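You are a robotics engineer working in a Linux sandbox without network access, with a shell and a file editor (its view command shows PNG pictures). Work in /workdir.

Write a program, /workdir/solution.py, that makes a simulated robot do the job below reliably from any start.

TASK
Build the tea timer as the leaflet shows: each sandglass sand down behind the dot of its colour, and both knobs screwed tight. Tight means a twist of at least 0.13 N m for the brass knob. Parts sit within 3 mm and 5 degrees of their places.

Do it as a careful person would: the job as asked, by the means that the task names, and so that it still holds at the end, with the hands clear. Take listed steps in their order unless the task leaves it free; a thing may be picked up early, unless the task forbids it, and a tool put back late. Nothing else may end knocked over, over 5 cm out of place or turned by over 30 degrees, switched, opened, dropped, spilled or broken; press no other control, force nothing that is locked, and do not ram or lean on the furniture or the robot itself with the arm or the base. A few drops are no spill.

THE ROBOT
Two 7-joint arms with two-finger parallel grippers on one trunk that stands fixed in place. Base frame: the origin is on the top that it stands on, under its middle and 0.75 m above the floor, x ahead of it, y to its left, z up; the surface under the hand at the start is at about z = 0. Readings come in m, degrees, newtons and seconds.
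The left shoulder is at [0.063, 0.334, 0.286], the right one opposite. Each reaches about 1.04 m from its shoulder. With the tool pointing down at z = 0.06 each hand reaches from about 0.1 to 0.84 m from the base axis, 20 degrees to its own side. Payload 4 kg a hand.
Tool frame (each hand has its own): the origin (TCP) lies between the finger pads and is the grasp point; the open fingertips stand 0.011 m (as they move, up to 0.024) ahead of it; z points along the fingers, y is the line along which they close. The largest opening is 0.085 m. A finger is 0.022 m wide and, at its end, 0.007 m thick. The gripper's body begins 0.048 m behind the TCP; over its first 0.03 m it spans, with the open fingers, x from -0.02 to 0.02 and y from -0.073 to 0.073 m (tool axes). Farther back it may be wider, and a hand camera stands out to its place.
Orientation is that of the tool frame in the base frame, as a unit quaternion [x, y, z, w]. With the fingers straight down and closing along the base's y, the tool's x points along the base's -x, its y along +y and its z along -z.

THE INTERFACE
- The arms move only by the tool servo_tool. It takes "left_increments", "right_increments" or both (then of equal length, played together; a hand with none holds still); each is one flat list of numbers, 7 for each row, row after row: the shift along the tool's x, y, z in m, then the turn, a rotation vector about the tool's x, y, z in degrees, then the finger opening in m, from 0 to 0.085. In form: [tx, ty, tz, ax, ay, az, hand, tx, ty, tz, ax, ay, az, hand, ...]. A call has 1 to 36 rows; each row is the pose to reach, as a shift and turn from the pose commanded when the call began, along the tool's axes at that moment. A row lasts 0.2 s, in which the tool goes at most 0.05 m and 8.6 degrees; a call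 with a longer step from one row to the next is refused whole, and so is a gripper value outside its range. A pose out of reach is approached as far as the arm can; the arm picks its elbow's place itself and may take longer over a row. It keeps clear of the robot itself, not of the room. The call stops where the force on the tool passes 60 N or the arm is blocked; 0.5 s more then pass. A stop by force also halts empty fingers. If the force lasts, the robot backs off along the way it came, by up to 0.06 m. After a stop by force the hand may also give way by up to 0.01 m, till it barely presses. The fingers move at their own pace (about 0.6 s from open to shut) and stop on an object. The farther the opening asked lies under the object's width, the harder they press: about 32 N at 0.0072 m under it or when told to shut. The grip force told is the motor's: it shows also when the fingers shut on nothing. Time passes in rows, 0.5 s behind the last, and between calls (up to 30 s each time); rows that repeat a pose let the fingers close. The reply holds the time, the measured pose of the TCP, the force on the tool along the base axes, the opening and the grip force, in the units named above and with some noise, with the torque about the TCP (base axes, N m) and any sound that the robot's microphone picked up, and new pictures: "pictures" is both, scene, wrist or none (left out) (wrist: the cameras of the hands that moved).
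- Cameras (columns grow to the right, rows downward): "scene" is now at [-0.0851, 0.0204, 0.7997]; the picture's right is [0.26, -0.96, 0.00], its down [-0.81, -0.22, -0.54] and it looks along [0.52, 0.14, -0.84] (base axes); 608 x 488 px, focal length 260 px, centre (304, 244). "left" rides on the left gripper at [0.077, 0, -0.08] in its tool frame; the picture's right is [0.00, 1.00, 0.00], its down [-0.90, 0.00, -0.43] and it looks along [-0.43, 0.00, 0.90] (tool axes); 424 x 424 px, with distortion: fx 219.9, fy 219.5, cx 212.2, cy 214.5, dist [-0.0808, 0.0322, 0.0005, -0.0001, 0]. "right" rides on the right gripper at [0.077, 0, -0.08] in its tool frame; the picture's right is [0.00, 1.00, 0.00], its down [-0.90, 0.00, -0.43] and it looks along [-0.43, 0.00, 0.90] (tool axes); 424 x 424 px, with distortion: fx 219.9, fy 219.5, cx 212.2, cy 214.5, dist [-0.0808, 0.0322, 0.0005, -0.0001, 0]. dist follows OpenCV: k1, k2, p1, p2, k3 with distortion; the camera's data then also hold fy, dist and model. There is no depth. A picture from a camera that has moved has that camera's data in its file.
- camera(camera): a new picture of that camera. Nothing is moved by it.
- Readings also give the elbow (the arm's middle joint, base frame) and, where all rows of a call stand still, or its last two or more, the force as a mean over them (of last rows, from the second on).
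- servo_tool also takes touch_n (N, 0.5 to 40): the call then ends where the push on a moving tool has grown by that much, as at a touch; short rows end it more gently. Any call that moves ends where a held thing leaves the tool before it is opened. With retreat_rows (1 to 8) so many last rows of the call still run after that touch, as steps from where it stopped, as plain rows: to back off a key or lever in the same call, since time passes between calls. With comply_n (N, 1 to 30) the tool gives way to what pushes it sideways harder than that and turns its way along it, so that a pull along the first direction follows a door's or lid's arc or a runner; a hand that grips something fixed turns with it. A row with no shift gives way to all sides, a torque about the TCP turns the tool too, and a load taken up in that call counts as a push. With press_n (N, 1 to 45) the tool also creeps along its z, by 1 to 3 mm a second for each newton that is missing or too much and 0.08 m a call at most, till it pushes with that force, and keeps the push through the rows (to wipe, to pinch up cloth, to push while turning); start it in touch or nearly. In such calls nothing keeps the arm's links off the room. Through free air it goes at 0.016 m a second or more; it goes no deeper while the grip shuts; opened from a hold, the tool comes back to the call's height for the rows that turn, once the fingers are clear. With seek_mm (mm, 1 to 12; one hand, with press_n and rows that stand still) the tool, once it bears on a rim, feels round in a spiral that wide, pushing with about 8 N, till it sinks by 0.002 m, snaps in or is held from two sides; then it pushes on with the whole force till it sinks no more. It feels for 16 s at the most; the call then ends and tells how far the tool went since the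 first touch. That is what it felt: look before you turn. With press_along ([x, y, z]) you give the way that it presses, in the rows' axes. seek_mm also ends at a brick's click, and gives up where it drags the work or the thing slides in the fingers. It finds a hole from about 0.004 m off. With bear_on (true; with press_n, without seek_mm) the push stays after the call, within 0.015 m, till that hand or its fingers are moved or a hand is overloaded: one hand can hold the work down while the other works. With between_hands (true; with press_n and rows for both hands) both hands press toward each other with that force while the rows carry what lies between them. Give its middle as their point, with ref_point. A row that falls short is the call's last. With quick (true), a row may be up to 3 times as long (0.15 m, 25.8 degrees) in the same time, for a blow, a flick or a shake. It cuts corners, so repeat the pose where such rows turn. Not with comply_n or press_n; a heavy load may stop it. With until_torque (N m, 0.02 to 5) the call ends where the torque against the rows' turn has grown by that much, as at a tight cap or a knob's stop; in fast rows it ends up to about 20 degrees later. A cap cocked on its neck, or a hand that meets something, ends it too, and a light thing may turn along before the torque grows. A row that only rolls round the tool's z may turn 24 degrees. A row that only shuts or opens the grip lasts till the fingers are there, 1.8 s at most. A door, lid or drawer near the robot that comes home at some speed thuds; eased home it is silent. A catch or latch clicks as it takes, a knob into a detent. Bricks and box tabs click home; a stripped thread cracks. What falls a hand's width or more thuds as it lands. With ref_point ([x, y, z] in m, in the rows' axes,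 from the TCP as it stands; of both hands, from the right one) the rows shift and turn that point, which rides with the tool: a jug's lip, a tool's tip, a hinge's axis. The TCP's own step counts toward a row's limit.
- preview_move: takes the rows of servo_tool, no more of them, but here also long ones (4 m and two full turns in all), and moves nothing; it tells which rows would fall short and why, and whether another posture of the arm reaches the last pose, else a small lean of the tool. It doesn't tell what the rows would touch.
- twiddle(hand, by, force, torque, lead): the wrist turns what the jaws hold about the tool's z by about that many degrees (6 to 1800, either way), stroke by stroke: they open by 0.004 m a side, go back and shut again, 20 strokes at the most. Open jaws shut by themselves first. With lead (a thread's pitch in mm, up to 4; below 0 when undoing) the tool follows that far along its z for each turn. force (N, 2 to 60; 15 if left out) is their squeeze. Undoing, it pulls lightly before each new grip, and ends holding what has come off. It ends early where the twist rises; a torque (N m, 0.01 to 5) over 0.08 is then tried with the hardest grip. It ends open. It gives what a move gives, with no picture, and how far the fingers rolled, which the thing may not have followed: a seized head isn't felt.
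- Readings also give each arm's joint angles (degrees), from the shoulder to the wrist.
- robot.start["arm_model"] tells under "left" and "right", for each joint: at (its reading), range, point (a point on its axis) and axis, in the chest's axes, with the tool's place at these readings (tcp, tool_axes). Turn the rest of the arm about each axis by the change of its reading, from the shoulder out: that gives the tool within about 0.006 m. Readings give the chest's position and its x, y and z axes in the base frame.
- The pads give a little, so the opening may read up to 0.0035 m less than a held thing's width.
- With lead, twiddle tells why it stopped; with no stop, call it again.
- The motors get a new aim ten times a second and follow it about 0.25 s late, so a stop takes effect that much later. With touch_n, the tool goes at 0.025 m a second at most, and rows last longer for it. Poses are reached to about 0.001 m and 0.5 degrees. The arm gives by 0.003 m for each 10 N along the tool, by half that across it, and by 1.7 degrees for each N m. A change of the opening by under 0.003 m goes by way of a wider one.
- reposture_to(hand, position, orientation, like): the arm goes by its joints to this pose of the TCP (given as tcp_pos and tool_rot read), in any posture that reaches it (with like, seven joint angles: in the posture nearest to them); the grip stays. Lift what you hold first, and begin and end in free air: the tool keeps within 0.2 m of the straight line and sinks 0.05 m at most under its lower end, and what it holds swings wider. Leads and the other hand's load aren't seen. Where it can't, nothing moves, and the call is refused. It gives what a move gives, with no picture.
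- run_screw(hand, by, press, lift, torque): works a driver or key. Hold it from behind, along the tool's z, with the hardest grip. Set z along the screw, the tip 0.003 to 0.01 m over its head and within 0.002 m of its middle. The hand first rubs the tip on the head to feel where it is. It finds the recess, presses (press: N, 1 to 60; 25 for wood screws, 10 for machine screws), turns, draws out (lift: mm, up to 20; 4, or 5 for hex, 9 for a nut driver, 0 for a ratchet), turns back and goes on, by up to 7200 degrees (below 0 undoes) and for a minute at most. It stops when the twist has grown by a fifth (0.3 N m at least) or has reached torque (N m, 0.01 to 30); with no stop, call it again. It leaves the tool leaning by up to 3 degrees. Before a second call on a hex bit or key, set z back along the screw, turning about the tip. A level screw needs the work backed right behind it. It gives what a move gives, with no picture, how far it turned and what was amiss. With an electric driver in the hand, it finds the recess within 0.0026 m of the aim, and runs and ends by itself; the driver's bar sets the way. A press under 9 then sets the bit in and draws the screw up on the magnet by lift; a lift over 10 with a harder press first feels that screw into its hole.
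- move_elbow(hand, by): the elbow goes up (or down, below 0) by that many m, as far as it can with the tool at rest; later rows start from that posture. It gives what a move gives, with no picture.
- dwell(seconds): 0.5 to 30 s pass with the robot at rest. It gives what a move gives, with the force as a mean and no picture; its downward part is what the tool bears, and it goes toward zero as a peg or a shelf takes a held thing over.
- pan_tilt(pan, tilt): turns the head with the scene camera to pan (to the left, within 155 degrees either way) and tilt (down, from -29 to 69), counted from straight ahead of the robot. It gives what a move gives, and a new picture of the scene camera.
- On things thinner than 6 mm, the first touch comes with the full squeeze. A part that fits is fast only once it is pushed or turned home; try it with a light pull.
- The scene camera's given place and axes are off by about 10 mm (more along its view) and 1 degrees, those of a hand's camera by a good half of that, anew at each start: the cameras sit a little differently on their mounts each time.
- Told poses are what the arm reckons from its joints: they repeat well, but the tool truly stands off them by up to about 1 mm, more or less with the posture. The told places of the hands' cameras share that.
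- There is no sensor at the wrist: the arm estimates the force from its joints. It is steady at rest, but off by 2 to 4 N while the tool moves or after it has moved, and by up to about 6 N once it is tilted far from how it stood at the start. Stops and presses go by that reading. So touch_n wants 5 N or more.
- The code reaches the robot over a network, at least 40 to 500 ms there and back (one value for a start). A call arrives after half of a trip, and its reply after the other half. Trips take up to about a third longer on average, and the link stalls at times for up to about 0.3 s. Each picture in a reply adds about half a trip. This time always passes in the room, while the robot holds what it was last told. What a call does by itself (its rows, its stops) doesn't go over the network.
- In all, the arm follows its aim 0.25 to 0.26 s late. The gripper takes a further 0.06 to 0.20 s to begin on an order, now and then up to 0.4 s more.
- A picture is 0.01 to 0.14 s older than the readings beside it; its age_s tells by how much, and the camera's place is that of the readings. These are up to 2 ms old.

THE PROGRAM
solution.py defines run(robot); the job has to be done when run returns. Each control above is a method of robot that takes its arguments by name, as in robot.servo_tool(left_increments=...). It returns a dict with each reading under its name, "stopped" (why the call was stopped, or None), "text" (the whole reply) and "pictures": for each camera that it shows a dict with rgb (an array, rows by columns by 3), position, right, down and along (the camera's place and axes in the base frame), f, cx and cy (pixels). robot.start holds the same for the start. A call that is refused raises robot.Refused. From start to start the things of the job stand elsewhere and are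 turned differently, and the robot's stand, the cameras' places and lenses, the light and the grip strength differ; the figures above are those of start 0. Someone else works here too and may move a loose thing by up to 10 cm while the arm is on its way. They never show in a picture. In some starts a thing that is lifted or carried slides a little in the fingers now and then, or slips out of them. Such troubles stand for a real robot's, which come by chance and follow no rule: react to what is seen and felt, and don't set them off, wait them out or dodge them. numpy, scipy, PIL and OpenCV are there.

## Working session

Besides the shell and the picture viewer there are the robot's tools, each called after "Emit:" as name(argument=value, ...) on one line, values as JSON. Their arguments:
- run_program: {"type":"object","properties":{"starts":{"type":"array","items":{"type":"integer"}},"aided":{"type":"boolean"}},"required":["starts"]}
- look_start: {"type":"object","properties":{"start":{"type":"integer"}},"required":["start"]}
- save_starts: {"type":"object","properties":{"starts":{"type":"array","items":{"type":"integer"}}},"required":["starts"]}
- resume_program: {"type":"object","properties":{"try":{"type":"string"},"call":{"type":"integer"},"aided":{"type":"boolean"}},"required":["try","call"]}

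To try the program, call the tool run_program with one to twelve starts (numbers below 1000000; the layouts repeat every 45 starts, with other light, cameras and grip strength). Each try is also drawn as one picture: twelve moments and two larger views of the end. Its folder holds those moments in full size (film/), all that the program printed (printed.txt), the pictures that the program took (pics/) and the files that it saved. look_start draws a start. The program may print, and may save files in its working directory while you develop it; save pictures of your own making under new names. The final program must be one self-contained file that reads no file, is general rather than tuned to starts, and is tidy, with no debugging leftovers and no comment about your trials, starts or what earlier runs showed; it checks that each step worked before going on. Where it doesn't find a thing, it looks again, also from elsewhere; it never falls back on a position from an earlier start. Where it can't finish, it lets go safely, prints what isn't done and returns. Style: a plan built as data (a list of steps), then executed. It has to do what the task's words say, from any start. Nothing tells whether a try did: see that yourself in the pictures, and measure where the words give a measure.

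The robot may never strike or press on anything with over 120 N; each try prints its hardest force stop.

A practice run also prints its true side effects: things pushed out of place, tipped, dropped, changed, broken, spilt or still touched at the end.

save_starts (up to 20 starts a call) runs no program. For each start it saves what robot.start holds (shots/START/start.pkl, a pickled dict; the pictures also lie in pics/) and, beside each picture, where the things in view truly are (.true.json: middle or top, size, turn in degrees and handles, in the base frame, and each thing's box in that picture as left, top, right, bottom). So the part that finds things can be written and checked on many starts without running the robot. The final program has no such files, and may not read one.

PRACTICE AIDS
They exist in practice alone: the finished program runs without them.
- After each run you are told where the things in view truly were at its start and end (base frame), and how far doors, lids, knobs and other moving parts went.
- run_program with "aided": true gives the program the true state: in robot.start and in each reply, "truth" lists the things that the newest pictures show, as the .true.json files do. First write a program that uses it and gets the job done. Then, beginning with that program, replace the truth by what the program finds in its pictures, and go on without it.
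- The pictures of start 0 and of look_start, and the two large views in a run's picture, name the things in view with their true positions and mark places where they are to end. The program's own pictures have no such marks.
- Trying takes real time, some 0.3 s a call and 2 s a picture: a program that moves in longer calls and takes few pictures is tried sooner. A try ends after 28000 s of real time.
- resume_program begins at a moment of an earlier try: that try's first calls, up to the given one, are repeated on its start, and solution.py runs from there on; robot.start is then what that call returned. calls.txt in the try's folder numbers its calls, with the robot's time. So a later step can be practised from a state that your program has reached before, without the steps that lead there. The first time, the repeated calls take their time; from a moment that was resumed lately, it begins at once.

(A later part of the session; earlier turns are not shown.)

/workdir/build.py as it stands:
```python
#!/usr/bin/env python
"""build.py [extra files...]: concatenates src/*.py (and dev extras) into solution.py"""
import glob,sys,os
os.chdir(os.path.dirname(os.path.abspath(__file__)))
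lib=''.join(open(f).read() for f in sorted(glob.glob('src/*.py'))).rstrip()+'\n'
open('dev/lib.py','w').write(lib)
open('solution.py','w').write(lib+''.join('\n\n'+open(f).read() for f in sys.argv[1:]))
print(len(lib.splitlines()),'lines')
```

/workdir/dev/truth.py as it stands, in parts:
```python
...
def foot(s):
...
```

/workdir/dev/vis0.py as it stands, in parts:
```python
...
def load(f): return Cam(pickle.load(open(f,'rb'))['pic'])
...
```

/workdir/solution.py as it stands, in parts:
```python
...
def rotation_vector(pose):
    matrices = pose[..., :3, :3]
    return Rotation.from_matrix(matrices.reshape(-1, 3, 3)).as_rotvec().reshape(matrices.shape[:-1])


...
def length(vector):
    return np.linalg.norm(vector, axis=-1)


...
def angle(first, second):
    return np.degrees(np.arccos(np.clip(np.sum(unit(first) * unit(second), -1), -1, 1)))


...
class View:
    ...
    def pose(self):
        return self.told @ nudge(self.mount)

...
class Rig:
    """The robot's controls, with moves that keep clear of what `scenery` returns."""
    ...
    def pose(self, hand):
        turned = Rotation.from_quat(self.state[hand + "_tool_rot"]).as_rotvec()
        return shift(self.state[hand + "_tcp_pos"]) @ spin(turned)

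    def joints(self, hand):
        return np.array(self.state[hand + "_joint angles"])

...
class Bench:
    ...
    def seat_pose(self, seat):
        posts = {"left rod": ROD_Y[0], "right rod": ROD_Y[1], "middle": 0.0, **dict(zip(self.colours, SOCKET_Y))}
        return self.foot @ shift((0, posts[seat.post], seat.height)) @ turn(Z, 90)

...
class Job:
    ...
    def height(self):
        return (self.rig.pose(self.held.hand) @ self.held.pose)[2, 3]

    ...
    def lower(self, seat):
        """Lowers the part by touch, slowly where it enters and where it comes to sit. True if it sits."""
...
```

```bash
cd /workdir && cat > dev/x_log.py <<'E'
import pickle,time,traceback,functools
np.set_printoptions(precision=1,suppress=True,linewidth=250)
_run=run
_TN={'pillar':'turned pillar','top plate':'walnut top plate'}
class _Rec:
    def __init__(s,r,save=True):
        s.r=r; s.Refused=r.Refused; s.start=r.start; s.n=0; s.truth={}; s.t=0; s.pics=0
        s.f=open('tape.pkl','wb') if save else None; s.log=open('log.txt','w'); s.dump(('start',{},dict(r.start)))
    def dump(s,x):
        if s.f: pickle.dump(x,s.f); s.f.flush()
    def say(s,*a): print(f'[{s.n} t{s.t:.0f}]',*a,file=s.log,flush=True)
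    def __getattr__(s,name):
        def call(**a):
            s.n+=1
            try: rep=getattr(s.r,name)(**a)
            except s.Refused as e: s.dump((name,a,str(e))); s.say('REFUSED',name,e); raise
            s.dump((name,a,dict(rep))); s.t=rep.get('time_s',s.t)
            if name=='camera':
                s.pics+=1; new={}
                for t in rep.get('truth') or []: new.setdefault(t['name'],[]).append(t)
                for k,v in new.items(): s.truth[k]=(v+[t for t in s.truth.get(k,[]) if all(length(np.array(t['centre'])-u['centre'])>0.02 for u in v)])[:2 if k in('turned pillar','brass knob') else 1]
            if rep.get('stopped') and 'changed by as much' not in rep['stopped']: s.say('STOP',name,rep['stopped'][:150])
            for l in rep['text'].split('\n'):
                if any(k in l.lower() for k in('sound','thud','heard','click','crack','sank','felt','short')) and 'changed by as much' not in l: s.say('TXT',l[:170])
            return rep
        return call
    def err(s,kind,pose):
        ts=s.truth.get(_TN.get(kind.name,kind.name))
        if not ts: return ''
        t=min(ts,key=lambda t:length(pose[:3,3]-t['centre']))
        return f"err{(pose[:3,3]-t['centre'])*1000} tilt {angle(pose[:3,2],Z):.0f}/{t['tilt']}"
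def _hook(cls,name,after):
    raw=getattr(cls,name)
    def f(self,*a,**k):
        try: r=raw(self,*a,**k)
        except Trouble as e: R.say('RAISE',name,e); raise
        after(self,r,*a,**k); return r
    setattr(cls,name,f)
def _install():
    global fit
    rawfit=fit
    def fit(*a,**k):
        r=rawfit(*a,**k); R.last=r; return r
    _hook(Bench,'calibrate',lambda s,r,h:R.say('calib',h,s.mounts[h][:3]*1000,np.degrees(s.mounts[h][3:]),s.foot[:3,3]*1000,round(R.last.support,2)))
    _hook(Bench,'review',lambda s,r,v,*a:R.say('review',len(v),' | '.join(f'{x.kind.name} {x.merit:.2f} {R.err(x.kind,x.pose)}' for x in r)))
    _hook(Bench,'track_foot',lambda s,r,*a:R.say('  foot',s.foot[:3,3]*1000,np.degrees(rotation_vector(s.foot))[2].round(1),round(R.last.support,2)))
    _hook(Job,'choose',lambda s,r,p,*a:R.say('choose',p.kind.name,p.pose[:3,3]*1000,r.hand,round(r.cost,1),*(() if r.hand is None else ('lean',round(angle(r.way.pose[:3,2],-p.pose[:3,2])),'open',r.opening))))
    _hook(Job,'pick',lambda s,r,*a:R.say('picked',s.held.hand,'open',s.rig.state[s.held.hand+'_opening'],'grip',s.rig.state[s.held.hand+'_grip_force'],'in hand',s.held.pose[:3,3]*1000))
    _hook(Job,'gauge',lambda s,r,seat:R.say('  gauge',round(R.last.support,2),'in hand',s.held.pose[:3,3]*1000,np.degrees(s.held.pose[:3,2]),'off',((s.rig.pose(s.held.hand)@s.held.pose)[:3,3]-s.bench.seat_pose(seat)[:3,3])*1000,R.err(seat.kind,s.rig.pose(s.held.hand)@s.held.pose)))
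    st=lambda s:('F',np.array(s.rig.state[s.held.hand+'_ft_force']),'at',(s.rig.pose(s.held.hand)@s.held.pose)[:3,3]*1000)
    _hook(Job,'lower',lambda s,r,seat:R.say('  lower',r,round((s.height()-seat.height)*1000,1),*st(s)))
    _hook(Job,'press',lambda s,r,**k:R.say('  PRESS',k,*st(s)))
    _hook(Job,'seated',lambda s,r,seat,v:R.say('seated',r[0],round(R.last.support,2),(r[1][:3,3]-s.bench.seat_pose(seat)[:3,3])*1000,R.err(seat.kind,r[1])))
    _hook(Job,'set_down',lambda s,r,*a:R.say('set down',s.last_place*1000))
    _hook(Rig,'face',lambda s,r,h,*a:r or R.say('no view',h))
    _hook(Rig,'call',lambda s,r,c,**a:c=='twiddle' and R.say('twiddle',s.state['fingers rolled'],r,s.pose(a['hand'])[:3,3]*1000,s.joints(a['hand'])))
    raws=Rig.slide
    def slide(s,h,goal,*a,**k):
        r=raws(s,h,goal,*a,**k); e=(s.pose(h)[:3,3]-goal[:3,3])*1000
        if not r and length(e)>1.5: R.say('  slide off',e,s.joints(h))
        return r
    Rig.slide=slide
    for n in('insert','fetch','tighten','verify'): _hook(Job,n,lambda *a:None)
def run(robot,save=True):
    global R
    R=_Rec(robot,save); _install(); t0=time.time(); c0=time.process_time()
    try: _run(R)
    except Exception: traceback.print_exc(file=R.log); R.log.flush(); print('CRASH',traceback.format_exc()[-300:])
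    print(R.n,'calls',R.pics,'pics',round(R.t),'s sim',round(time.time()-t0),'s real',round(time.process_time()-c0),'s cpu')
E
cat > dev/replay.py <<'E'
"""replay.py RUN_DIR : runs the current solution.py against a tape (as long as the calls stay the same)"""
import pickle,sys,os,glob,numpy as np
def tape(d):
    if not os.path.isdir(d): d=sorted(glob.glob(f'/workdir/runs/*_start{d}'))[-1]
    with open(d+'/tape.pkl','rb') as f:
        while True:
            try: yield pickle.load(f)
            except EOFError: return
class End(BaseException): pass
class Tape:
    class Refused(Exception): pass
    def __init__(s,d,stop=None): s.it=tape(d); s.start=next(s.it)[2]; s.n=0; s.stop=stop
    def __getattr__(s,name):
        def call(**a):
            s.n+=1; x=next(s.it,None)
            if x is None or x[0]!=name or s.n==s.stop: raise End(f'tape differs at {s.n}: {name} vs {x and x[0]}')
            if isinstance(x[2],str): raise s.Refused(x[2])
            return x[2]
        return call
E
python build.py dev/x_log.py
```

```text
1497 lines
```

Emit:
run_program(starts=[29,2], aided=true)

```text
start 29: the program ran to its end; ended at 2940 s after 1392 calls; force stops 0; side effects: glass red is still touched; glass yellow is still touched; picture: runs/011_start29/film.png
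truly, at the start (base frame, m): red sandglass middle [0.286, 0.282, 0.057], turned -91.0 degrees; green sandglass middle [0.329, 0.206, 0.057], turned -91.0 degrees; yellow sandglass middle [0.391, 0.275, 0.057], turned -91.0 degrees; turned pillar middle [0.356, -0.2, 0.05], turned -89.0 degrees; turned pillar middle [0.357, -0.285, 0.05], turned -89.0 degrees; walnut top plate middle [0.239, -0.247, 0.022], turned -89.0 degrees; brass knob middle [0.303, -0.201, 0.018], turned -179.0 degrees; brass knob middle [0.3, -0.266, 0.018], turned -143.0 degrees; kettle lid middle [0.506, -0.172, 0.207], turned to 80.0 degrees (shut 0.0, open 80.0); kettle lid button middle [0.502, -0.195, 0.148], slid to -0.0 (shut 0.0, open 0.003); electric kettle middle [0.511, -0.14, 0.074], turned -99.0 degrees; kettle switch middle [0.501, -0.201, 0.016], turned to 0.0 degrees (shut 0.0, open 14.0); stoneware cup middle [0.468, -0.013, 0.035], turned 111.0 degrees; stoneware cup middle [0.469, 0.075, 0.035], turned 44.0 degrees; tea timer leaflet middle [0.682, 0.155, 0.147], turned -90.0 degrees; stoneware cup middle [0.568, -0.013, 0.035], turned -23.0 degrees
truly, at the end (base frame, m): red sandglass middle [0.436, -0.297, 0.412], turned -168.0 degrees; green sandglass middle [0.121, -0.027, 0.012], turned 70.0 degrees; yellow sandglass middle [0.445, 0.297, 0.416], turned -10.0 degrees; turned pillar middle [0.356, -0.2, 0.05], turned -89.0 degrees; turned pillar middle [0.357, -0.285, 0.05], turned -89.0 degrees; walnut top plate middle [0.239, -0.247, 0.022], turned -89.0 degrees; brass knob middle [0.303, -0.201, 0.018], turned -179.0 degrees; brass knob middle [0.3, -0.266, 0.018], turned -143.0 degrees; kettle lid middle [0.506, -0.172, 0.207], turned to 80.0 degrees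 (shut 0.0, open 80.0); kettle lid button middle [0.502, -0.195, 0.148], slid to -0.0 (shut 0.0, open 0.003); bottle cap middle [0.7, 0.473, 0.174], turned -52.0 degrees; electric kettle middle [0.511, -0.14, 0.074], turned -99.0 degrees
truly, parts that move: kettle lid turns from 0 (shut) to 80 (open) degrees: 80 at the start, 80 to 80 on the way, 80 at the end; kettle lid button slides from 0 (shut) to 3 (open) mm: -0 at the start, -0 to -0 on the way, -0 at the end; kettle switch turns from 0 (shut) to 14 (open) degrees: 0 at the start, 0 to 0 on the way, 0 at the end; earbud case lid turns from 0 (shut) to 100 (open) degrees: -0 at the start, -0 to -0 on the way, -0 at the end; top desk drawer slides from 0 (shut) to 360 (open) mm: 0 at the start, 0 to 0 on the way, 0 at the end
Try 1 to stand the green sandglass behind its dot: there is no place to put the green sandglass down.
Try 1 to stand the yellow sandglass behind its dot: there is no place to put the yellow sandglass down.
Try 1 to stand the red sandglass behind its dot: there is no place to put the red sandglass down.
Try 2 to stand the green sandglass behind its dot: there is no place to put the red sandglass down.
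Try 2 to stand the yellow sandglass behind its dot: there is no place to put the red sandglass down.
Try 2 to stand the red sandglass behind its dot: there is no place to put the red sandglass down.
Try 3 to stand the green sandglass behind its dot: there is no place to put the red sandglass down.
Try 3 to stand the yellow sandglass behind its dot: there is no place to put the red sandglass down.
Try 3 to stand the red sandglass behind its dot: there is no place to put the red sandglass down.
Try 4 to stand the green sandglass behind its dot: there is no place to put the red sandglass down.
Try 4 to stand the yellow sandglass behind its dot: there is no place to put the red sandglass down.
Try 4 to stand the red sandglass behind its dot: there is no place to put the red sandglass down.
Try 5 to stand the green sandglass behind its dot: there is no place to put the red sandglass down.
Not done: stand the yellow sandglass behind its dot; stand the red sandglass behind its dot; stand the green sandglass behind its dot; slip a pillar over the left rod; slip a pillar over the right rod; lay the top plate on; set a knob on the left rod; set a knob on the right rod; screw the knob on the left rod tight; screw the knob on the right rod tight; take the hands away.
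1392 calls 534 pics 2940 s sim 6571 s real 168 s cpu

start 2: the program ran to its end; ended at 804 s after 311 calls; force stops 0; side effects: none; picture: runs/011_start2/film.png
truly, at the start (base frame, m): red sandglass middle [0.248, 0.267, 0.057], turned -91.0 degrees; green sandglass middle [0.282, 0.137, 0.048], turned -14.0 degrees; yellow sandglass middle [0.334, 0.245, 0.056], turned 145.0 degrees; turned pillar middle [0.362, -0.157, 0.05], turned -85.0 degrees; turned pillar middle [0.369, -0.242, 0.05], turned -85.0 degrees; walnut top plate middle [0.248, -0.212, 0.022], turned -85.0 degrees; brass knob middle [0.3, -0.154, 0.018], turned -180.0 degrees; brass knob middle [0.308, -0.235, 0.018], turned -141.0 degrees; kettle lid middle [0.506, -0.172, 0.207], turned to 80.0 degrees (shut 0.0, open 80.0); kettle lid button middle [0.502, -0.195, 0.148], slid to -0.0 (shut 0.0, open 0.003); electric kettle middle [0.511, -0.14, 0.074], turned -99.0 degrees; tea timer leaflet middle [0.682, 0.155, 0.147], turned -90.0 degrees; kettle switch middle [0.501, -0.201, 0.016], turned to 0.0 degrees (shut 0.0, open 14.0); stoneware cup middle [0.468, -0.013, 0.035], turned 111.0 degrees; pillar board middle [0.301, -0.207, 0.012], turned -85.0 degrees; stoneware cup middle [0.469, 0.075, 0.035], turned 44.0 degrees
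truly, at the end (base frame, m): red sandglass middle [0.416, -0.469, 0.017], turned -177.0 degrees; green sandglass middle [0.385, -0.004, 0.012], turned -6.0 degrees; yellow sandglass middle [0.228, -0.115, 0.012], turned 101.0 degrees; turned pillar middle [0.362, -0.157, 0.05], turned -85.0 degrees; turned pillar middle [0.369, -0.242, 0.05], turned -85.0 degrees; walnut top plate middle [0.248, -0.213, 0.022], turned -85.0 degrees; brass knob middle [0.3, -0.154, 0.018], turned -180.0 degrees; brass knob middle [0.308, -0.235, 0.018], turned -141.0 degrees; kettle lid middle [0.506, -0.172, 0.207], turned to 80.0 degrees (shut 0.0, open 80.0); kettle lid button middle [0.502, -0.195, 0.148], slid to -0.0 (shut 0.0, open 0.003); bottle cap middle [0.7, 0.473, 0.174], turned -52.0 degrees; electric kettle middle [0.511, -0.14, 0.074], turned -99.0 degrees
truly, parts that move: kettle lid turns from 0 (shut) to 80 (open) degrees: 80 at the start, 80 to 80 on the way, 80 at the end; kettle lid button slides from 0 (shut) to 3 (open) mm: -0 at the start, -0 to -0 on the way, -0 at the end; kettle switch turns from 0 (shut) to 14 (open) degrees: 0 at the start, 0 to 0 on the way, 0 at the end; earbud case lid turns from 0 (shut) to 100 (open) degrees: -0 at the start, -0 to -0 on the way, -0 at the end; top desk drawer slides from 0 (shut) to 360 (open) mm: 0 at the start, 0 to 0 on the way, 0 at the end
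Try 1 to stand the yellow sandglass behind its dot: the right arm has no free way.
Try 1 to stand the red sandglass behind its dot: the right arm has no free way.
Try 2 to stand the yellow sandglass behind its dot: the right arm has no free way.
Try 2 to stand the red sandglass behind its dot: the right arm has no free way.
Try 3 to stand the yellow sandglass behind its dot: the left arm has no free way.
Try 3 to stand the red sandglass behind its dot: there is no place to put the red sandglass down.
Try 4 to stand the yellow sandglass behind its dot: there is no place to put the red sandglass down.
Try 4 to stand the red sandglass behind its dot: there is no place to put the red sandglass down.
Try 5 to stand the yellow sandglass behind its dot: the red sandglass slipped out of the fingers.
Not done: stand the red sandglass behind its dot; stand the yellow sandglass behind its dot; slip a pillar over the left rod; slip a pillar over the right rod; lay the top plate on; set a knob on the left rod; set a knob on the right rod; screw the knob on the left rod tight; screw the knob on the right rod tight; take the hands away.
311 calls 115 pics 804 s sim 1316 s real 46 s cpu
```

```bash
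cd /workdir; head -48 runs/011_start29/log.txt | cut -c1-230; echo; head -60 runs/011_start2/log.txt | cut -c1-230
```

```text
[15 t41] calib left [ 4.8  5.1 13.5] [ 0.8 -0.1 -0.2] [294.2  -0.8   0. ] 0.7
[26 t71] calib right [ 5.   3.5 -4.1] [0.9 0.4 0.5] [295.1   0.9  -0.1] 0.81
[33 t88] review 3 
[41 t107] review 3 
[48 t123] review 3 
[54 t132] review 3 green sandglass 0.84 err[-0.8  0.1 -0.8] tilt 0/0
[60 t142] review 3 red sandglass 1.03 err[-1.3 -0.3  0.3] tilt 0/0 | green sandglass 0.87 err[ 0.1 -0.5  0.7] tilt 0/0 | yellow sandglass 0.73 err[-0.6  0.2  0.6] tilt 0/0
[60 t142] choose green sandglass [329.1 205.5  57.7] right 1.3 lean 20 open 0.041999999999999996
[69 t161] picked right open 0.0236 grip 20.3 in hand [-11.1  -0.2  49. ]
[71 t167] no view left
[73 t167]   foot [295.1   0.9  -0.1] -0.0 0.44
[73 t167] RAISE gauge the foot is no longer where it was seen
[73 t167] RAISE insert the foot is no longer where it was seen
[82 t186]   foot [294.3  -0.6  -0.1] 0.1 0.69
[85 t196] no view left
[87 t196]   foot [294.3  -0.6  -0.1] 0.1 0.4
[87 t196] RAISE gauge the foot is no longer where it was seen
[87 t196] RAISE insert the foot is no longer where it was seen
[87 t196] RAISE set_down there is no place to put the green sandglass down
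[95 t212] review 3 yellow sandglass 0.74 err[-1.  -0.5  0.8] tilt 0/0
[95 t212] choose yellow sandglass [390.  274.5  57.8] left 1.3 lean 0 open 0.041999999999999996
[103 t228] picked left open 0.0239 grip 24.1 in hand [-0.1  0.3 49.5]
[104 t236] no view right
[106 t236]   foot [294.3  -0.6  -0.1] 0.1 0.43
[106 t236] RAISE gauge the foot is no longer where it was seen
[106 t236] RAISE insert the foot is no longer where it was seen
[114 t255]   foot [295.    1.3  -0.1] 0.1 0.67
[117 t270] no view right
[119 t270]   foot [295.    1.3  -0.1] 0.1 0.43
[119 t270] RAISE gauge the foot is no longer where it was seen
[119 t270] RAISE insert the foot is no longer where it was seen
[119 t270] RAISE set_down there is no place to put the yellow sandglass down
[119 t270] no view left
[125 t281] REFUSED reposture_to it found no way there; nothing moved
[125 t281] RAISE call reposture_to was refused: it found no way there; nothing moved
[127 t285] REFUSED reposture_to it found no way there; nothing moved
[127 t285] RAISE call reposture_to was refused: it found no way there; nothing moved
[132 t301] REFUSED reposture_to it found no way there; nothing moved
[132 t301] RAISE call reposture_to was refused: it found no way there; nothing moved
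[135 t309] review 3 red sandglass 0.79 err[-1.2  0.8 -0.6] tilt 0/0
[135 t309] choose red sandglass [284.8 282.8  56.4] right 1.3 lean 20 open 0.041999999999999996
[143 t324] picked right open 0.0236 grip 20.3 in hand [-12.4  -0.3  48.9]
[145 t333] no view left
[147 t333]   foot [295.    1.3  -0.1] 0.1 0.18
[147 t333] RAISE gauge the foot is no longer where it was seen
[147 t333] RAISE insert the foot is no longer where it was seen
[156 t358]   foot [294.3  -0.7  -0.1] -0.1 0.65
[158 t371] no view left

[15 t48] calib left [-3.8  0.3  6.9] [0.4 0.1 0.2] [293.9   0.1   0. ] 0.82
[25 t79] calib right [-0.8  2.4  1.8] [0.1 0.4 0.4] [295.6   0.1  -0.1] 0.86
[32 t99] review 3 
[42 t128] review 3 
[49 t148] review 3 
[55 t159] review 3 top plate 0.93 err[-0.1 -0.8 -0.3] tilt 0/0 | green sandglass 0.86 err[-2.8 -0.4 -1. ] tilt 0/0 | brass knob 0.82 err[-0.3 -1.1 -1.3] tilt 0/0 | pillar 0.75 err[0.2 0.  0.3] tilt 0/0
[63 t181] review 3 red sandglass 0.95 err[-2.   0.2  0.4] tilt 0/0 | green sandglass 0.90 err[-1.1  0.1  0. ] tilt 0/0 | yellow sandglass 0.80 err[-2.7  0.9 -0.4] tilt 0/0
[63 t181] choose green sandglass [280.9 137.1  48. ] right 0.4 lean 0 open 0.041999999999999996
[72 t208] picked right open 0.0238 grip 20.4 in hand [-0.1  0.4 48.6]
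[74 t213] no view left
[76 t213]   foot [295.8  -0.3  -0.1] 0.2 0.53
[76 t213]   gauge 0.05 in hand [-2.8  0.3 51.4] [ -0.3   0.  -57.3] off [  0.3  -2.  134.4] err[ 1.  -2.3 -2.2] tilt 0/0
[80 t219]   foot [295.7  -0.6  -0.1] 0.2 0.61
[80 t219]   gauge 0.06 in hand [-2.8 -0.1 51.4] [ -0.1   0.  -57.3] off [ 0.5 -0.3 12.5] err[ 1.1 -1.9 -2.1] tilt 0/1
[82 t226]   lower True -2.9 F [-1.  -1.7  0. ] at [295.4  39.4  63.6]
[86 t230]   foot [295.7  -0.3  -0.1] 0.2 0.6
[86 t230] seated True 0.73 [-0.2 -0.2 -1.2] err[ 0.4 -1.5 -0.8] tilt 1/0
[93 t247] review 3 yellow sandglass 0.86 err[-1.  -0.2  0.7] tilt 0/0
[93 t247] choose yellow sandglass [333.  244.8  56.7] right 1.4 lean 20 open 0.041999999999999996
[102 t269] picked right open 0.0241 grip 19.9 in hand [-12.7   0.4  48.9]
[104 t278] no view left
[106 t278]   foot [296.2  -0.6  -0.1] 0.3 0.46
[106 t278]   gauge 0.08 in hand [-30.4  -0.6  46.8] [ 40.3  -0.3 -40.7] off [ -4.4  17.3 132. ] err[-3.2 17.7 -3.6] tilt 25/1
[110 t285]   foot [296.    1.   -0.1] 0.1 0.57
[110 t285]   gauge 0.11 in hand [-12.3   0.3  53.4] [ 24.1  -0.3 -52. ] off [  2.8 -19.3  20.1] err[ 0.9 -2.3 -2.5] tilt 20/24
[113 t289]   foot [295.9   0.4  -0.1] 0.2 0.62
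[113 t289]   gauge 0.06 in hand [-34.   -0.7  57.7] [ 38.3  -0.3 -42.6] off [-2.1 18.5 -1.4] err[ -1.2  16.9 -15.9] tilt 17/5
[116 t292]   foot [296.    1.1  -0.1] 0.3 0.53
[116 t292]   gauge 0.05 in hand [-19.9   0.2  68.4] [ 24.3  -0.4 -51.9] off [  2.2 -18.1  14.5] err[  2.2  -6.9 -19.1] tilt 17/22
[119 t296]   foot [295.6   0.7  -0.1] 0.3 0.58
[119 t296]   gauge 0.05 in hand [-42.9  -0.7  62.2] [ 43.3  -0.3 -37.5] off [-3.2 23.8  9. ] err[ -1.5  22.5 -23.6] tilt 24/5
[121 t303]   lower True -3.0 F [2.8 0.1 3.9] at [296.1   0.4  63.5]
[125 t308]   foot [296.    0.4  -0.1] 0.2 0.49
[125 t308] seated False 0.0 [0. 0. 0.] err[ 68.1 115.5  54.4] tilt 0/90
[125 t308] RAISE verify the right arm has no free way
[125 t308] RAISE fetch the right arm has no free way
[125 t308] RAISE fetch the right arm has no free way
[125 t308] RAISE fetch the right arm has no free way
[133 t335] review 3 yellow sandglass 0.87 err[-0.8 -0.5  0.1] tilt 89/90 | pillar 0.49 err[-121.   -19.2  -43.7] tilt 79/0
[141 t359] review 3 yellow sandglass 0.81 err[ 0.2 -0.3 -0.2] tilt 91/90 | brass knob 0.75 err[ 2.3 -2.7 -3. ] tilt 0/0
[141 t359] choose yellow sandglass [ 228.2 -115.3   11.8] left 3.0 lean 35 open 0.041999999999999996
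[144 t373] RAISE pick the left arm has no free way
[144 t373] RAISE fetch the left arm has no free way
[151 t394] review 3 red sandglass 0.98 err[-0.7 -0.2  0.2] tilt 0/0
[151 t394] choose red sandglass [247.3 266.8  57.2] right 1.4 lean 20 open 0.041999999999999996
[161 t419] picked right open 0.0241 grip 20.1 in hand [-10.9   0.5  49. ]
[163 t428] no view left
[165 t428]   foot [296.    0.4  -0.1] 0.2 0.26
[165 t428] RAISE gauge the foot is no longer where it was seen
[165 t428] RAISE insert the foot is no longer where it was seen
[174 t454]   foot [293.9   0.2  -0.1] 0.6 0.58
[176 t465] no view left
[178 t465]   foot [293.9   0.2  -0.1] 0.6 0.26
[178 t465] RAISE gauge the foot is no longer where it was seen
[178 t465] RAISE insert the foot is no longer where it was seen
[178 t465] RAISE set_down there is no place to put the red sandglass down
[178 t465] no view right
[188 t493] review 3 yellow sandglass 0.97 err[-1.1  0.6  1. ] tilt 90/90
[188 t493] choose yellow sandglass [ 226.9 -114.4   13. ] left 2.9 lean 35 open 0.041999999999999996
[188 t493] RAISE pick the left arm has no free way
```

```bash
cd /workdir && wc -l src/*.py dev/*.py
```

```text
    40 src/00_head.py
   106 src/10_geometry.py
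   133 src/20_arm.py
   192 src/30_view.py
   129 src/40_parts.py
   123 src/45_find.py
   199 src/50_rig.py
   188 src/60_bench.py
   350 src/70_job.py
    37 src/80_plan.py
    54 dev/base.py
    23 dev/fake.py
    14 dev/kin.py
  1497 dev/lib.py
    21 dev/m1.py
    16 dev/m2.py
    29 dev/m3.py
    16 dev/m4.py
    10 dev/recs.py
    19 dev/replay.py
    15 dev/show.py
    11 dev/t1.py
    11 dev/t10.py
    14 dev/t11.py
    23 dev/t12.py
    27 dev/t13.py
    19 dev/t14.py
    44 dev/t2.py
    34 dev/t20.py
    55 dev/t3.py
    25 dev/t4.py
    32 dev/t5.py
    16 dev/t6.py
    52 dev/t7.py
    11 dev/t8.py
    16 dev/t9.py
    23 dev/truth.py
    24 dev/vis0.py
    27 dev/vt.py
    52 dev/x_collect.py
    69 dev/x_log.py
  3796 total
```

```bash
cd /workdir && cat src/00_head.py src/10_geometry.py src/20_arm.py
```

```text
"""Builds the tea timer of the leaflet: sandglasses, pillars, top plate, knobs.

The job is the list PLAN at the end of this file. Every part is found with the hand
cameras, picked with a grasp that also suits its place, measured in the fingers, lowered
by touch and looked at again. Lengths are in metres and angles in degrees unless a table
says otherwise; a pose is a 4 x 4 matrix in the base frame.
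"""
import contextlib
import itertools
from collections import namedtuple
from dataclasses import dataclass

import cv2
import numpy as np
from scipy import ndimage
from scipy.optimize import least_squares
from scipy.sparse.csgraph import dijkstra
from scipy.spatial.transform import Rotation

MM = 1e-3
X, Y, Z = np.eye(3)
HANDS = ("left", "right")


class Trouble(Exception):
    """A step did not work out as planned."""


class NoWay(Trouble):
    """An arm cannot get to where it is wanted; nothing has moved."""


class FootMoved(Trouble):
    """The foot does not show where it was."""


class Missing(Trouble):
    """A part has been looked for everywhere in vain."""


# ---------------------------------------------------------------- geometry

def shift(offset):
    offset = np.asarray(offset, float)
    pose = np.tile(np.eye(4), offset.shape[:-1] + (1, 1))
    pose[..., :3, 3] = offset
    return pose


def spin(vector):
    """Poses that turn by rotation vectors (radians)."""
    vector = np.asarray(vector, float)
    pose = shift(np.zeros_like(vector))
    matrices = Rotation.from_rotvec(vector.reshape(-1, 3)).as_matrix()
    pose[..., :3, :3] = matrices.reshape(vector.shape + (3,))
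    return pose


def turn(axis, degrees):
    return spin(np.radians(degrees)[..., None] * axis)


def rotation_vector(pose):
    matrices = pose[..., :3, :3]
    return Rotation.from_matrix(matrices.reshape(-1, 3, 3)).as_rotvec().reshape(matrices.shape[:-1])


def nudge(six):
    """A small shift and turn, given as six numbers."""
    return shift(six[..., :3]) @ spin(six[..., 3:])


def carry(pose, points):
    return points @ np.swapaxes(pose[..., :3, :3], -1, -2) + pose[..., None, :3, 3]


def length(vector):
    return np.linalg.norm(vector, axis=-1)


def unit(vector):
    return vector / np.maximum(length(vector), 1e-12)[..., None]


def angle(first, second):
    return np.degrees(np.arccos(np.clip(np.sum(unit(first) * unit(second), -1), -1, 1)))


def along(point, axis):
    """Poses at the points with z along the axes, and x pointing upward where it can."""
    axis = unit(np.asarray(axis, float))
    side = unit(np.cross(axis, np.where(np.abs(axis[..., 2:]) > 0.95, X, Z)))
    pose = shift(point + 0 * axis)
    pose[..., :3, :3] = np.stack([np.cross(side, axis), side, axis], -1)
    return pose


def raised(poses, height):
    return shift(Z * height) @ poses


def backed(poses, way):
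    return poses @ shift(-Z * way)


def between(start, end, count):
    """Even steps from one pose to another, the first left out."""
    step = np.linalg.inv(start) @ end
    six = np.r_[step[:3, 3], rotation_vector(step)]
    return start @ nudge(np.arange(1, count + 1)[:, None] / count * six)


# A box of half sizes `half`, widened by `radius` round its z and by `pad` all over.
Solid = namedtuple("Solid", "pose half radius pad", defaults=(0.0, 0.0))


def box(low, high, frame=np.eye(4)):
    low, high = np.array(low), np.array(high)
    return Solid(frame @ shift((low + high) / 2), (high - low) / 2)


def drum(frame, radius, low, high):
    return Solid(frame @ shift(Z * (low + high) / 2), Z * (high - low) / 2, radius)


def capsule(start, end, radius):
    start, end = np.array(start), np.array(end)
    return Solid(along((start + end) / 2, end - start), Z * length(end - start) / 2, 0.0, radius)


def distance(points, solids):
    """How far each point is from the nearest of the solids."""
    flat = points.reshape(-1, 3).T.astype(np.float32)
    nearest = np.full(flat.shape[1], 9.0, np.float32)
    for solid in solids:
        pose = solid.pose.astype(np.float32)
        x, y, z = np.abs(pose[:3, :3].T @ (flat - pose[:3, 3:])) - np.float32(solid.half)[:, None]
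        flank = _outside(x, y) - np.float32(solid.radius)
        np.minimum(nearest, _outside(flank, z) - np.float32(solid.pad), out=nearest)
    return nearest.reshape(points.shape[:-1])


def _outside(a, b):
    return np.sqrt(np.maximum(a, 0) ** 2 + np.maximum(b, 0) ** 2) + np.minimum(np.maximum(a, b), 0)


# ---------------------------------------------------------------- the arms

# Balls (mm) that cover a finger, mirrored in x: x, out from the pad, back from the tip, radius.
FINGER_BALLS = np.array([
    (11, 0, 0, 0), (11, 7, 0, 0), (11, 13.5, 7, 0), (7.5, 3.5, 3.5, 3.5), (2, 3.5, 3.5, 3.5),
    (5, 7, 13, 7), (5, 7, 24, 7), (5, 8, 35, 8), (8, 13, 45, 12), (7, 21, 52, 12)]) * MM
# Balls (mm) that cover the gripper's body and its camera: x, y, z in the tool frame, radius.
BODY_BALLS = np.array([
    (0, 0, -68, 20), (0, 22, -68, 20), (0, -22, -68, 20), (0, 0, -105, 43), (0, 0, -135, 44),
    (0, 0, -170, 47), (0, 0, -215, 50), (0, 0, -260, 52), (-42, 0, -108, 28), (55, 0, -110, 26),
    (82, 0, -103, 31), (60, 22, -162, 33), (60, -22, -162, 33)]) * MM
KNUCKLE = np.array([7, 57, -78, 15]) * MM
LINK_RADII = np.array([65, 65, 70, 80, 65, 60, 60, 70]) * MM
JOINT_MARGIN = 11.0
SWIVELS = np.arange(-90, 91, 15)


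def fingertip(opening):
    """How far the fingertips stand ahead of the TCP: the fingers swing on links."""
    return np.sqrt(0.05715 ** 2 - (opening / 2 - 0.0049) ** 2) - 0.032


def hand_balls(opening):
    finger = FINGER_BALLS * (1, 1, -1, 1) + (0, opening / 2, fingertip(opening), 0)
    finger = np.vstack([finger, (finger[-1] + KNUCKLE) / 2, KNUCKLE])
    mirrored = [finger * (x, y, 1, 1) for x in (1, -1) for y in (1, -1)]
    return np.vstack(mirrored + [BODY_BALLS])


def ball_gaps(poses, balls, solids):
    """The gaps between the solids and the balls that ride on each pose."""
    return distance(carry(poses, balls[:, :3]), solids) - balls[:, 3]


def crowding(gaps, radii):
    """A cost for narrow gaps, endless at a touch. The bulkier a piece, the more room it wants."""
    return np.where(gaps < 0, np.inf, 3 * np.maximum(1 - gaps / (0.004 + 0.5 * radii), 0) ** 2).max(-1)


class Arm:
    """Kinematics and bulk of one arm, from the robot's own model of it."""

    def __init__(self, name, start):
        model = start["arm_model"][name]
        chest = shift(start["chest position"])
        chest[:3, :3] = np.array(start["chest axes"]).T
        self.at = np.array(model["at"])
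        self.low, self.high = np.array(model["range"]).T
        self.points = carry(chest, np.array(model["point"]))
        self.axes = unit(np.array(model["axis"]) @ chest[:3, :3].T)
        self.twists = np.zeros((7, 4, 4))
        self.twists[:, :3, :3] = np.cross(np.eye(3), self.axes[:, None])
        self.twists[:, :3, 3] = np.cross(self.points, self.axes)
        tool = Rotation.from_matrix(np.array(model["tool_axes"]).T).as_rotvec()
        self.tool = chest @ shift(model["tcp"]) @ spin(tool)
        points, axes, tool = self.frames(np.zeros(7))
        self.signs = np.sign(axes.sum(1))
        self.shoulder = np.r_[points[0, :2], points[1, 2]]
        self.upper, self.fore, self.hand = np.diff([*points[1::2, 2], tool[2, 3]])

    def frames(self, joints):
        """The joints' points and axes, and the tool's pose."""
        change = np.radians(joints - self.at)[..., None, None]
        steps = np.eye(4) + np.sin(change) * self.twists + (1 - np.cos(change)) * (self.twists @ self.twists)
        total, points, axes = np.eye(4), [], []
        for i in range(7):
            total = total @ steps[..., i, :, :]
            points.append(total[..., :3, :3] @ self.points[i] + total[..., :3, 3])
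            axes.append(total[..., :3, :3] @ self.axes[i])
        return np.stack(points, -2), np.stack(axes, -2), total @ self.tool

    def postures(self, poses):
        """Rough joint angles for each pose, for all swivels of the elbow, and how awkward they are."""
        poses = poses[..., None, :, :]
        reach = poses[..., :3, 3] - self.hand * poses[..., :3, 2] - self.shoulder
        span, line = length(reach)[..., None], unit(reach)
        up = unit(Z - line * line[..., 2:])
        swivel = np.radians(SWIVELS)[:, None]
        foot = (self.upper ** 2 - self.fore ** 2 + span ** 2) / (2 * span)
        rise = np.sqrt(np.maximum(self.upper ** 2 - foot ** 2, 0))
        elbow = foot * line + rise * (up * np.cos(swivel) + np.cross(line, up) * np.sin(swivel))
        found = []
        for shoulder_side, wrist_side in itertools.product((1, -1), repeat=2):
            frame, joints = np.eye(4), []
            for link, side in ((elbow, shoulder_side), (reach - elbow, 1), (poses[..., :3, 2], wrist_side)):
                x, y, z = np.moveaxis((unit(link)[..., None, :] @ frame[..., :3, :3])[..., 0, :], -1, 0)
                joints += [np.degrees(np.arctan2(side * y, side * x)), side * np.degrees(np.arccos(z.clip(-1, 1)))]
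                frame = frame @ turn(Z, joints[-2]) @ turn(Y, joints[-1])
            rest = np.swapaxes(frame[..., :3, :3], -1, -2) @ poses[..., :3, :3]
            joints.append(np.degrees(np.arctan2(-rest[..., 1, 0], -rest[..., 0, 0])))
            found.append(np.stack(joints, -1) * self.signs)
        joints = np.concatenate(found, -2)
        awkward = np.tile((SWIVELS / 60) ** 2, 4) + np.sum((joints[..., [2, 4]] / 150) ** 2, -1)
        return joints, awkward + self.strain(joints)

    def strain(self, joints):
        """A cost that grows toward the joints' ends and is endless close to them."""
        room = np.minimum(joints - self.low, self.high - joints).min(-1)
        return np.where(room > JOINT_MARGIN, np.maximum(1 - room / 35, 0) ** 2 * 3, np.inf)

    def follow(self, joints, poses, rounds=2):
        """The joint angles along a row of poses, moving the joints as little as the servo does."""
        track = []
        for pose in poses:
            for _ in range(rounds):
                points, axes, tool = self.frames(joints)
                jacobian = np.concatenate([np.cross(axes, tool[..., None, :3, 3] - points), axes], -1)
                error = np.concatenate([pose[:3, 3] - tool[..., :3, 3],
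                                        rotation_vector(pose @ np.linalg.inv(tool))], -1)
                gram = np.swapaxes(jacobian, -1, -2) @ jacobian + 1e-5 * np.eye(6)
                joints = joints + np.degrees(jacobian @ np.linalg.solve(gram, error[..., None]))[..., 0]
            track.append(joints)
        return np.stack(track, -2)

    def gaps(self, joints, balls, solids):
        """The gaps that the balls of the links and of the hand keep from the solids and from the upper arm."""
        points, _, tool = self.frames(joints)
        shoulder, elbow, wrist = (points[..., i:i + 1, :] for i in (1, 3, 5))
        upper = shoulder + (elbow - shoulder) * np.array([[0.4], [0.6], [0.8], [1.0]])
        fore = elbow + (wrist - elbow) * np.array([[0.25], [0.5], [0.75], [1.0]])
        links = distance(np.concatenate([upper, fore], -2), solids) - LINK_RADII
        own = length(carry(tool, balls[:, :3])[..., None, :] - upper[..., None, :, :]) - balls[:, 3:] - LINK_RADII[:4]
        return np.concatenate([links, np.minimum(own.min(-1), ball_gaps(tool, balls, solids))], -1)

    def solids(self, joints):
        """The arm as an obstacle to the other one."""
        points, _, tool = self.frames(joints)
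        palm, camera, mount = carry(tool, np.array([(0, 0, -0.05), (0.07, 0, -0.11), (0.05, 0, -0.17)]))
        return [capsule(points[1], points[3], 0.075), capsule(points[3], points[5], 0.065),
                capsule(points[5], palm, 0.06), capsule(camera, mount, 0.055),
                box((-0.03, -0.08, -0.1), (0.03, 0.08, 0.03), tool)]
```

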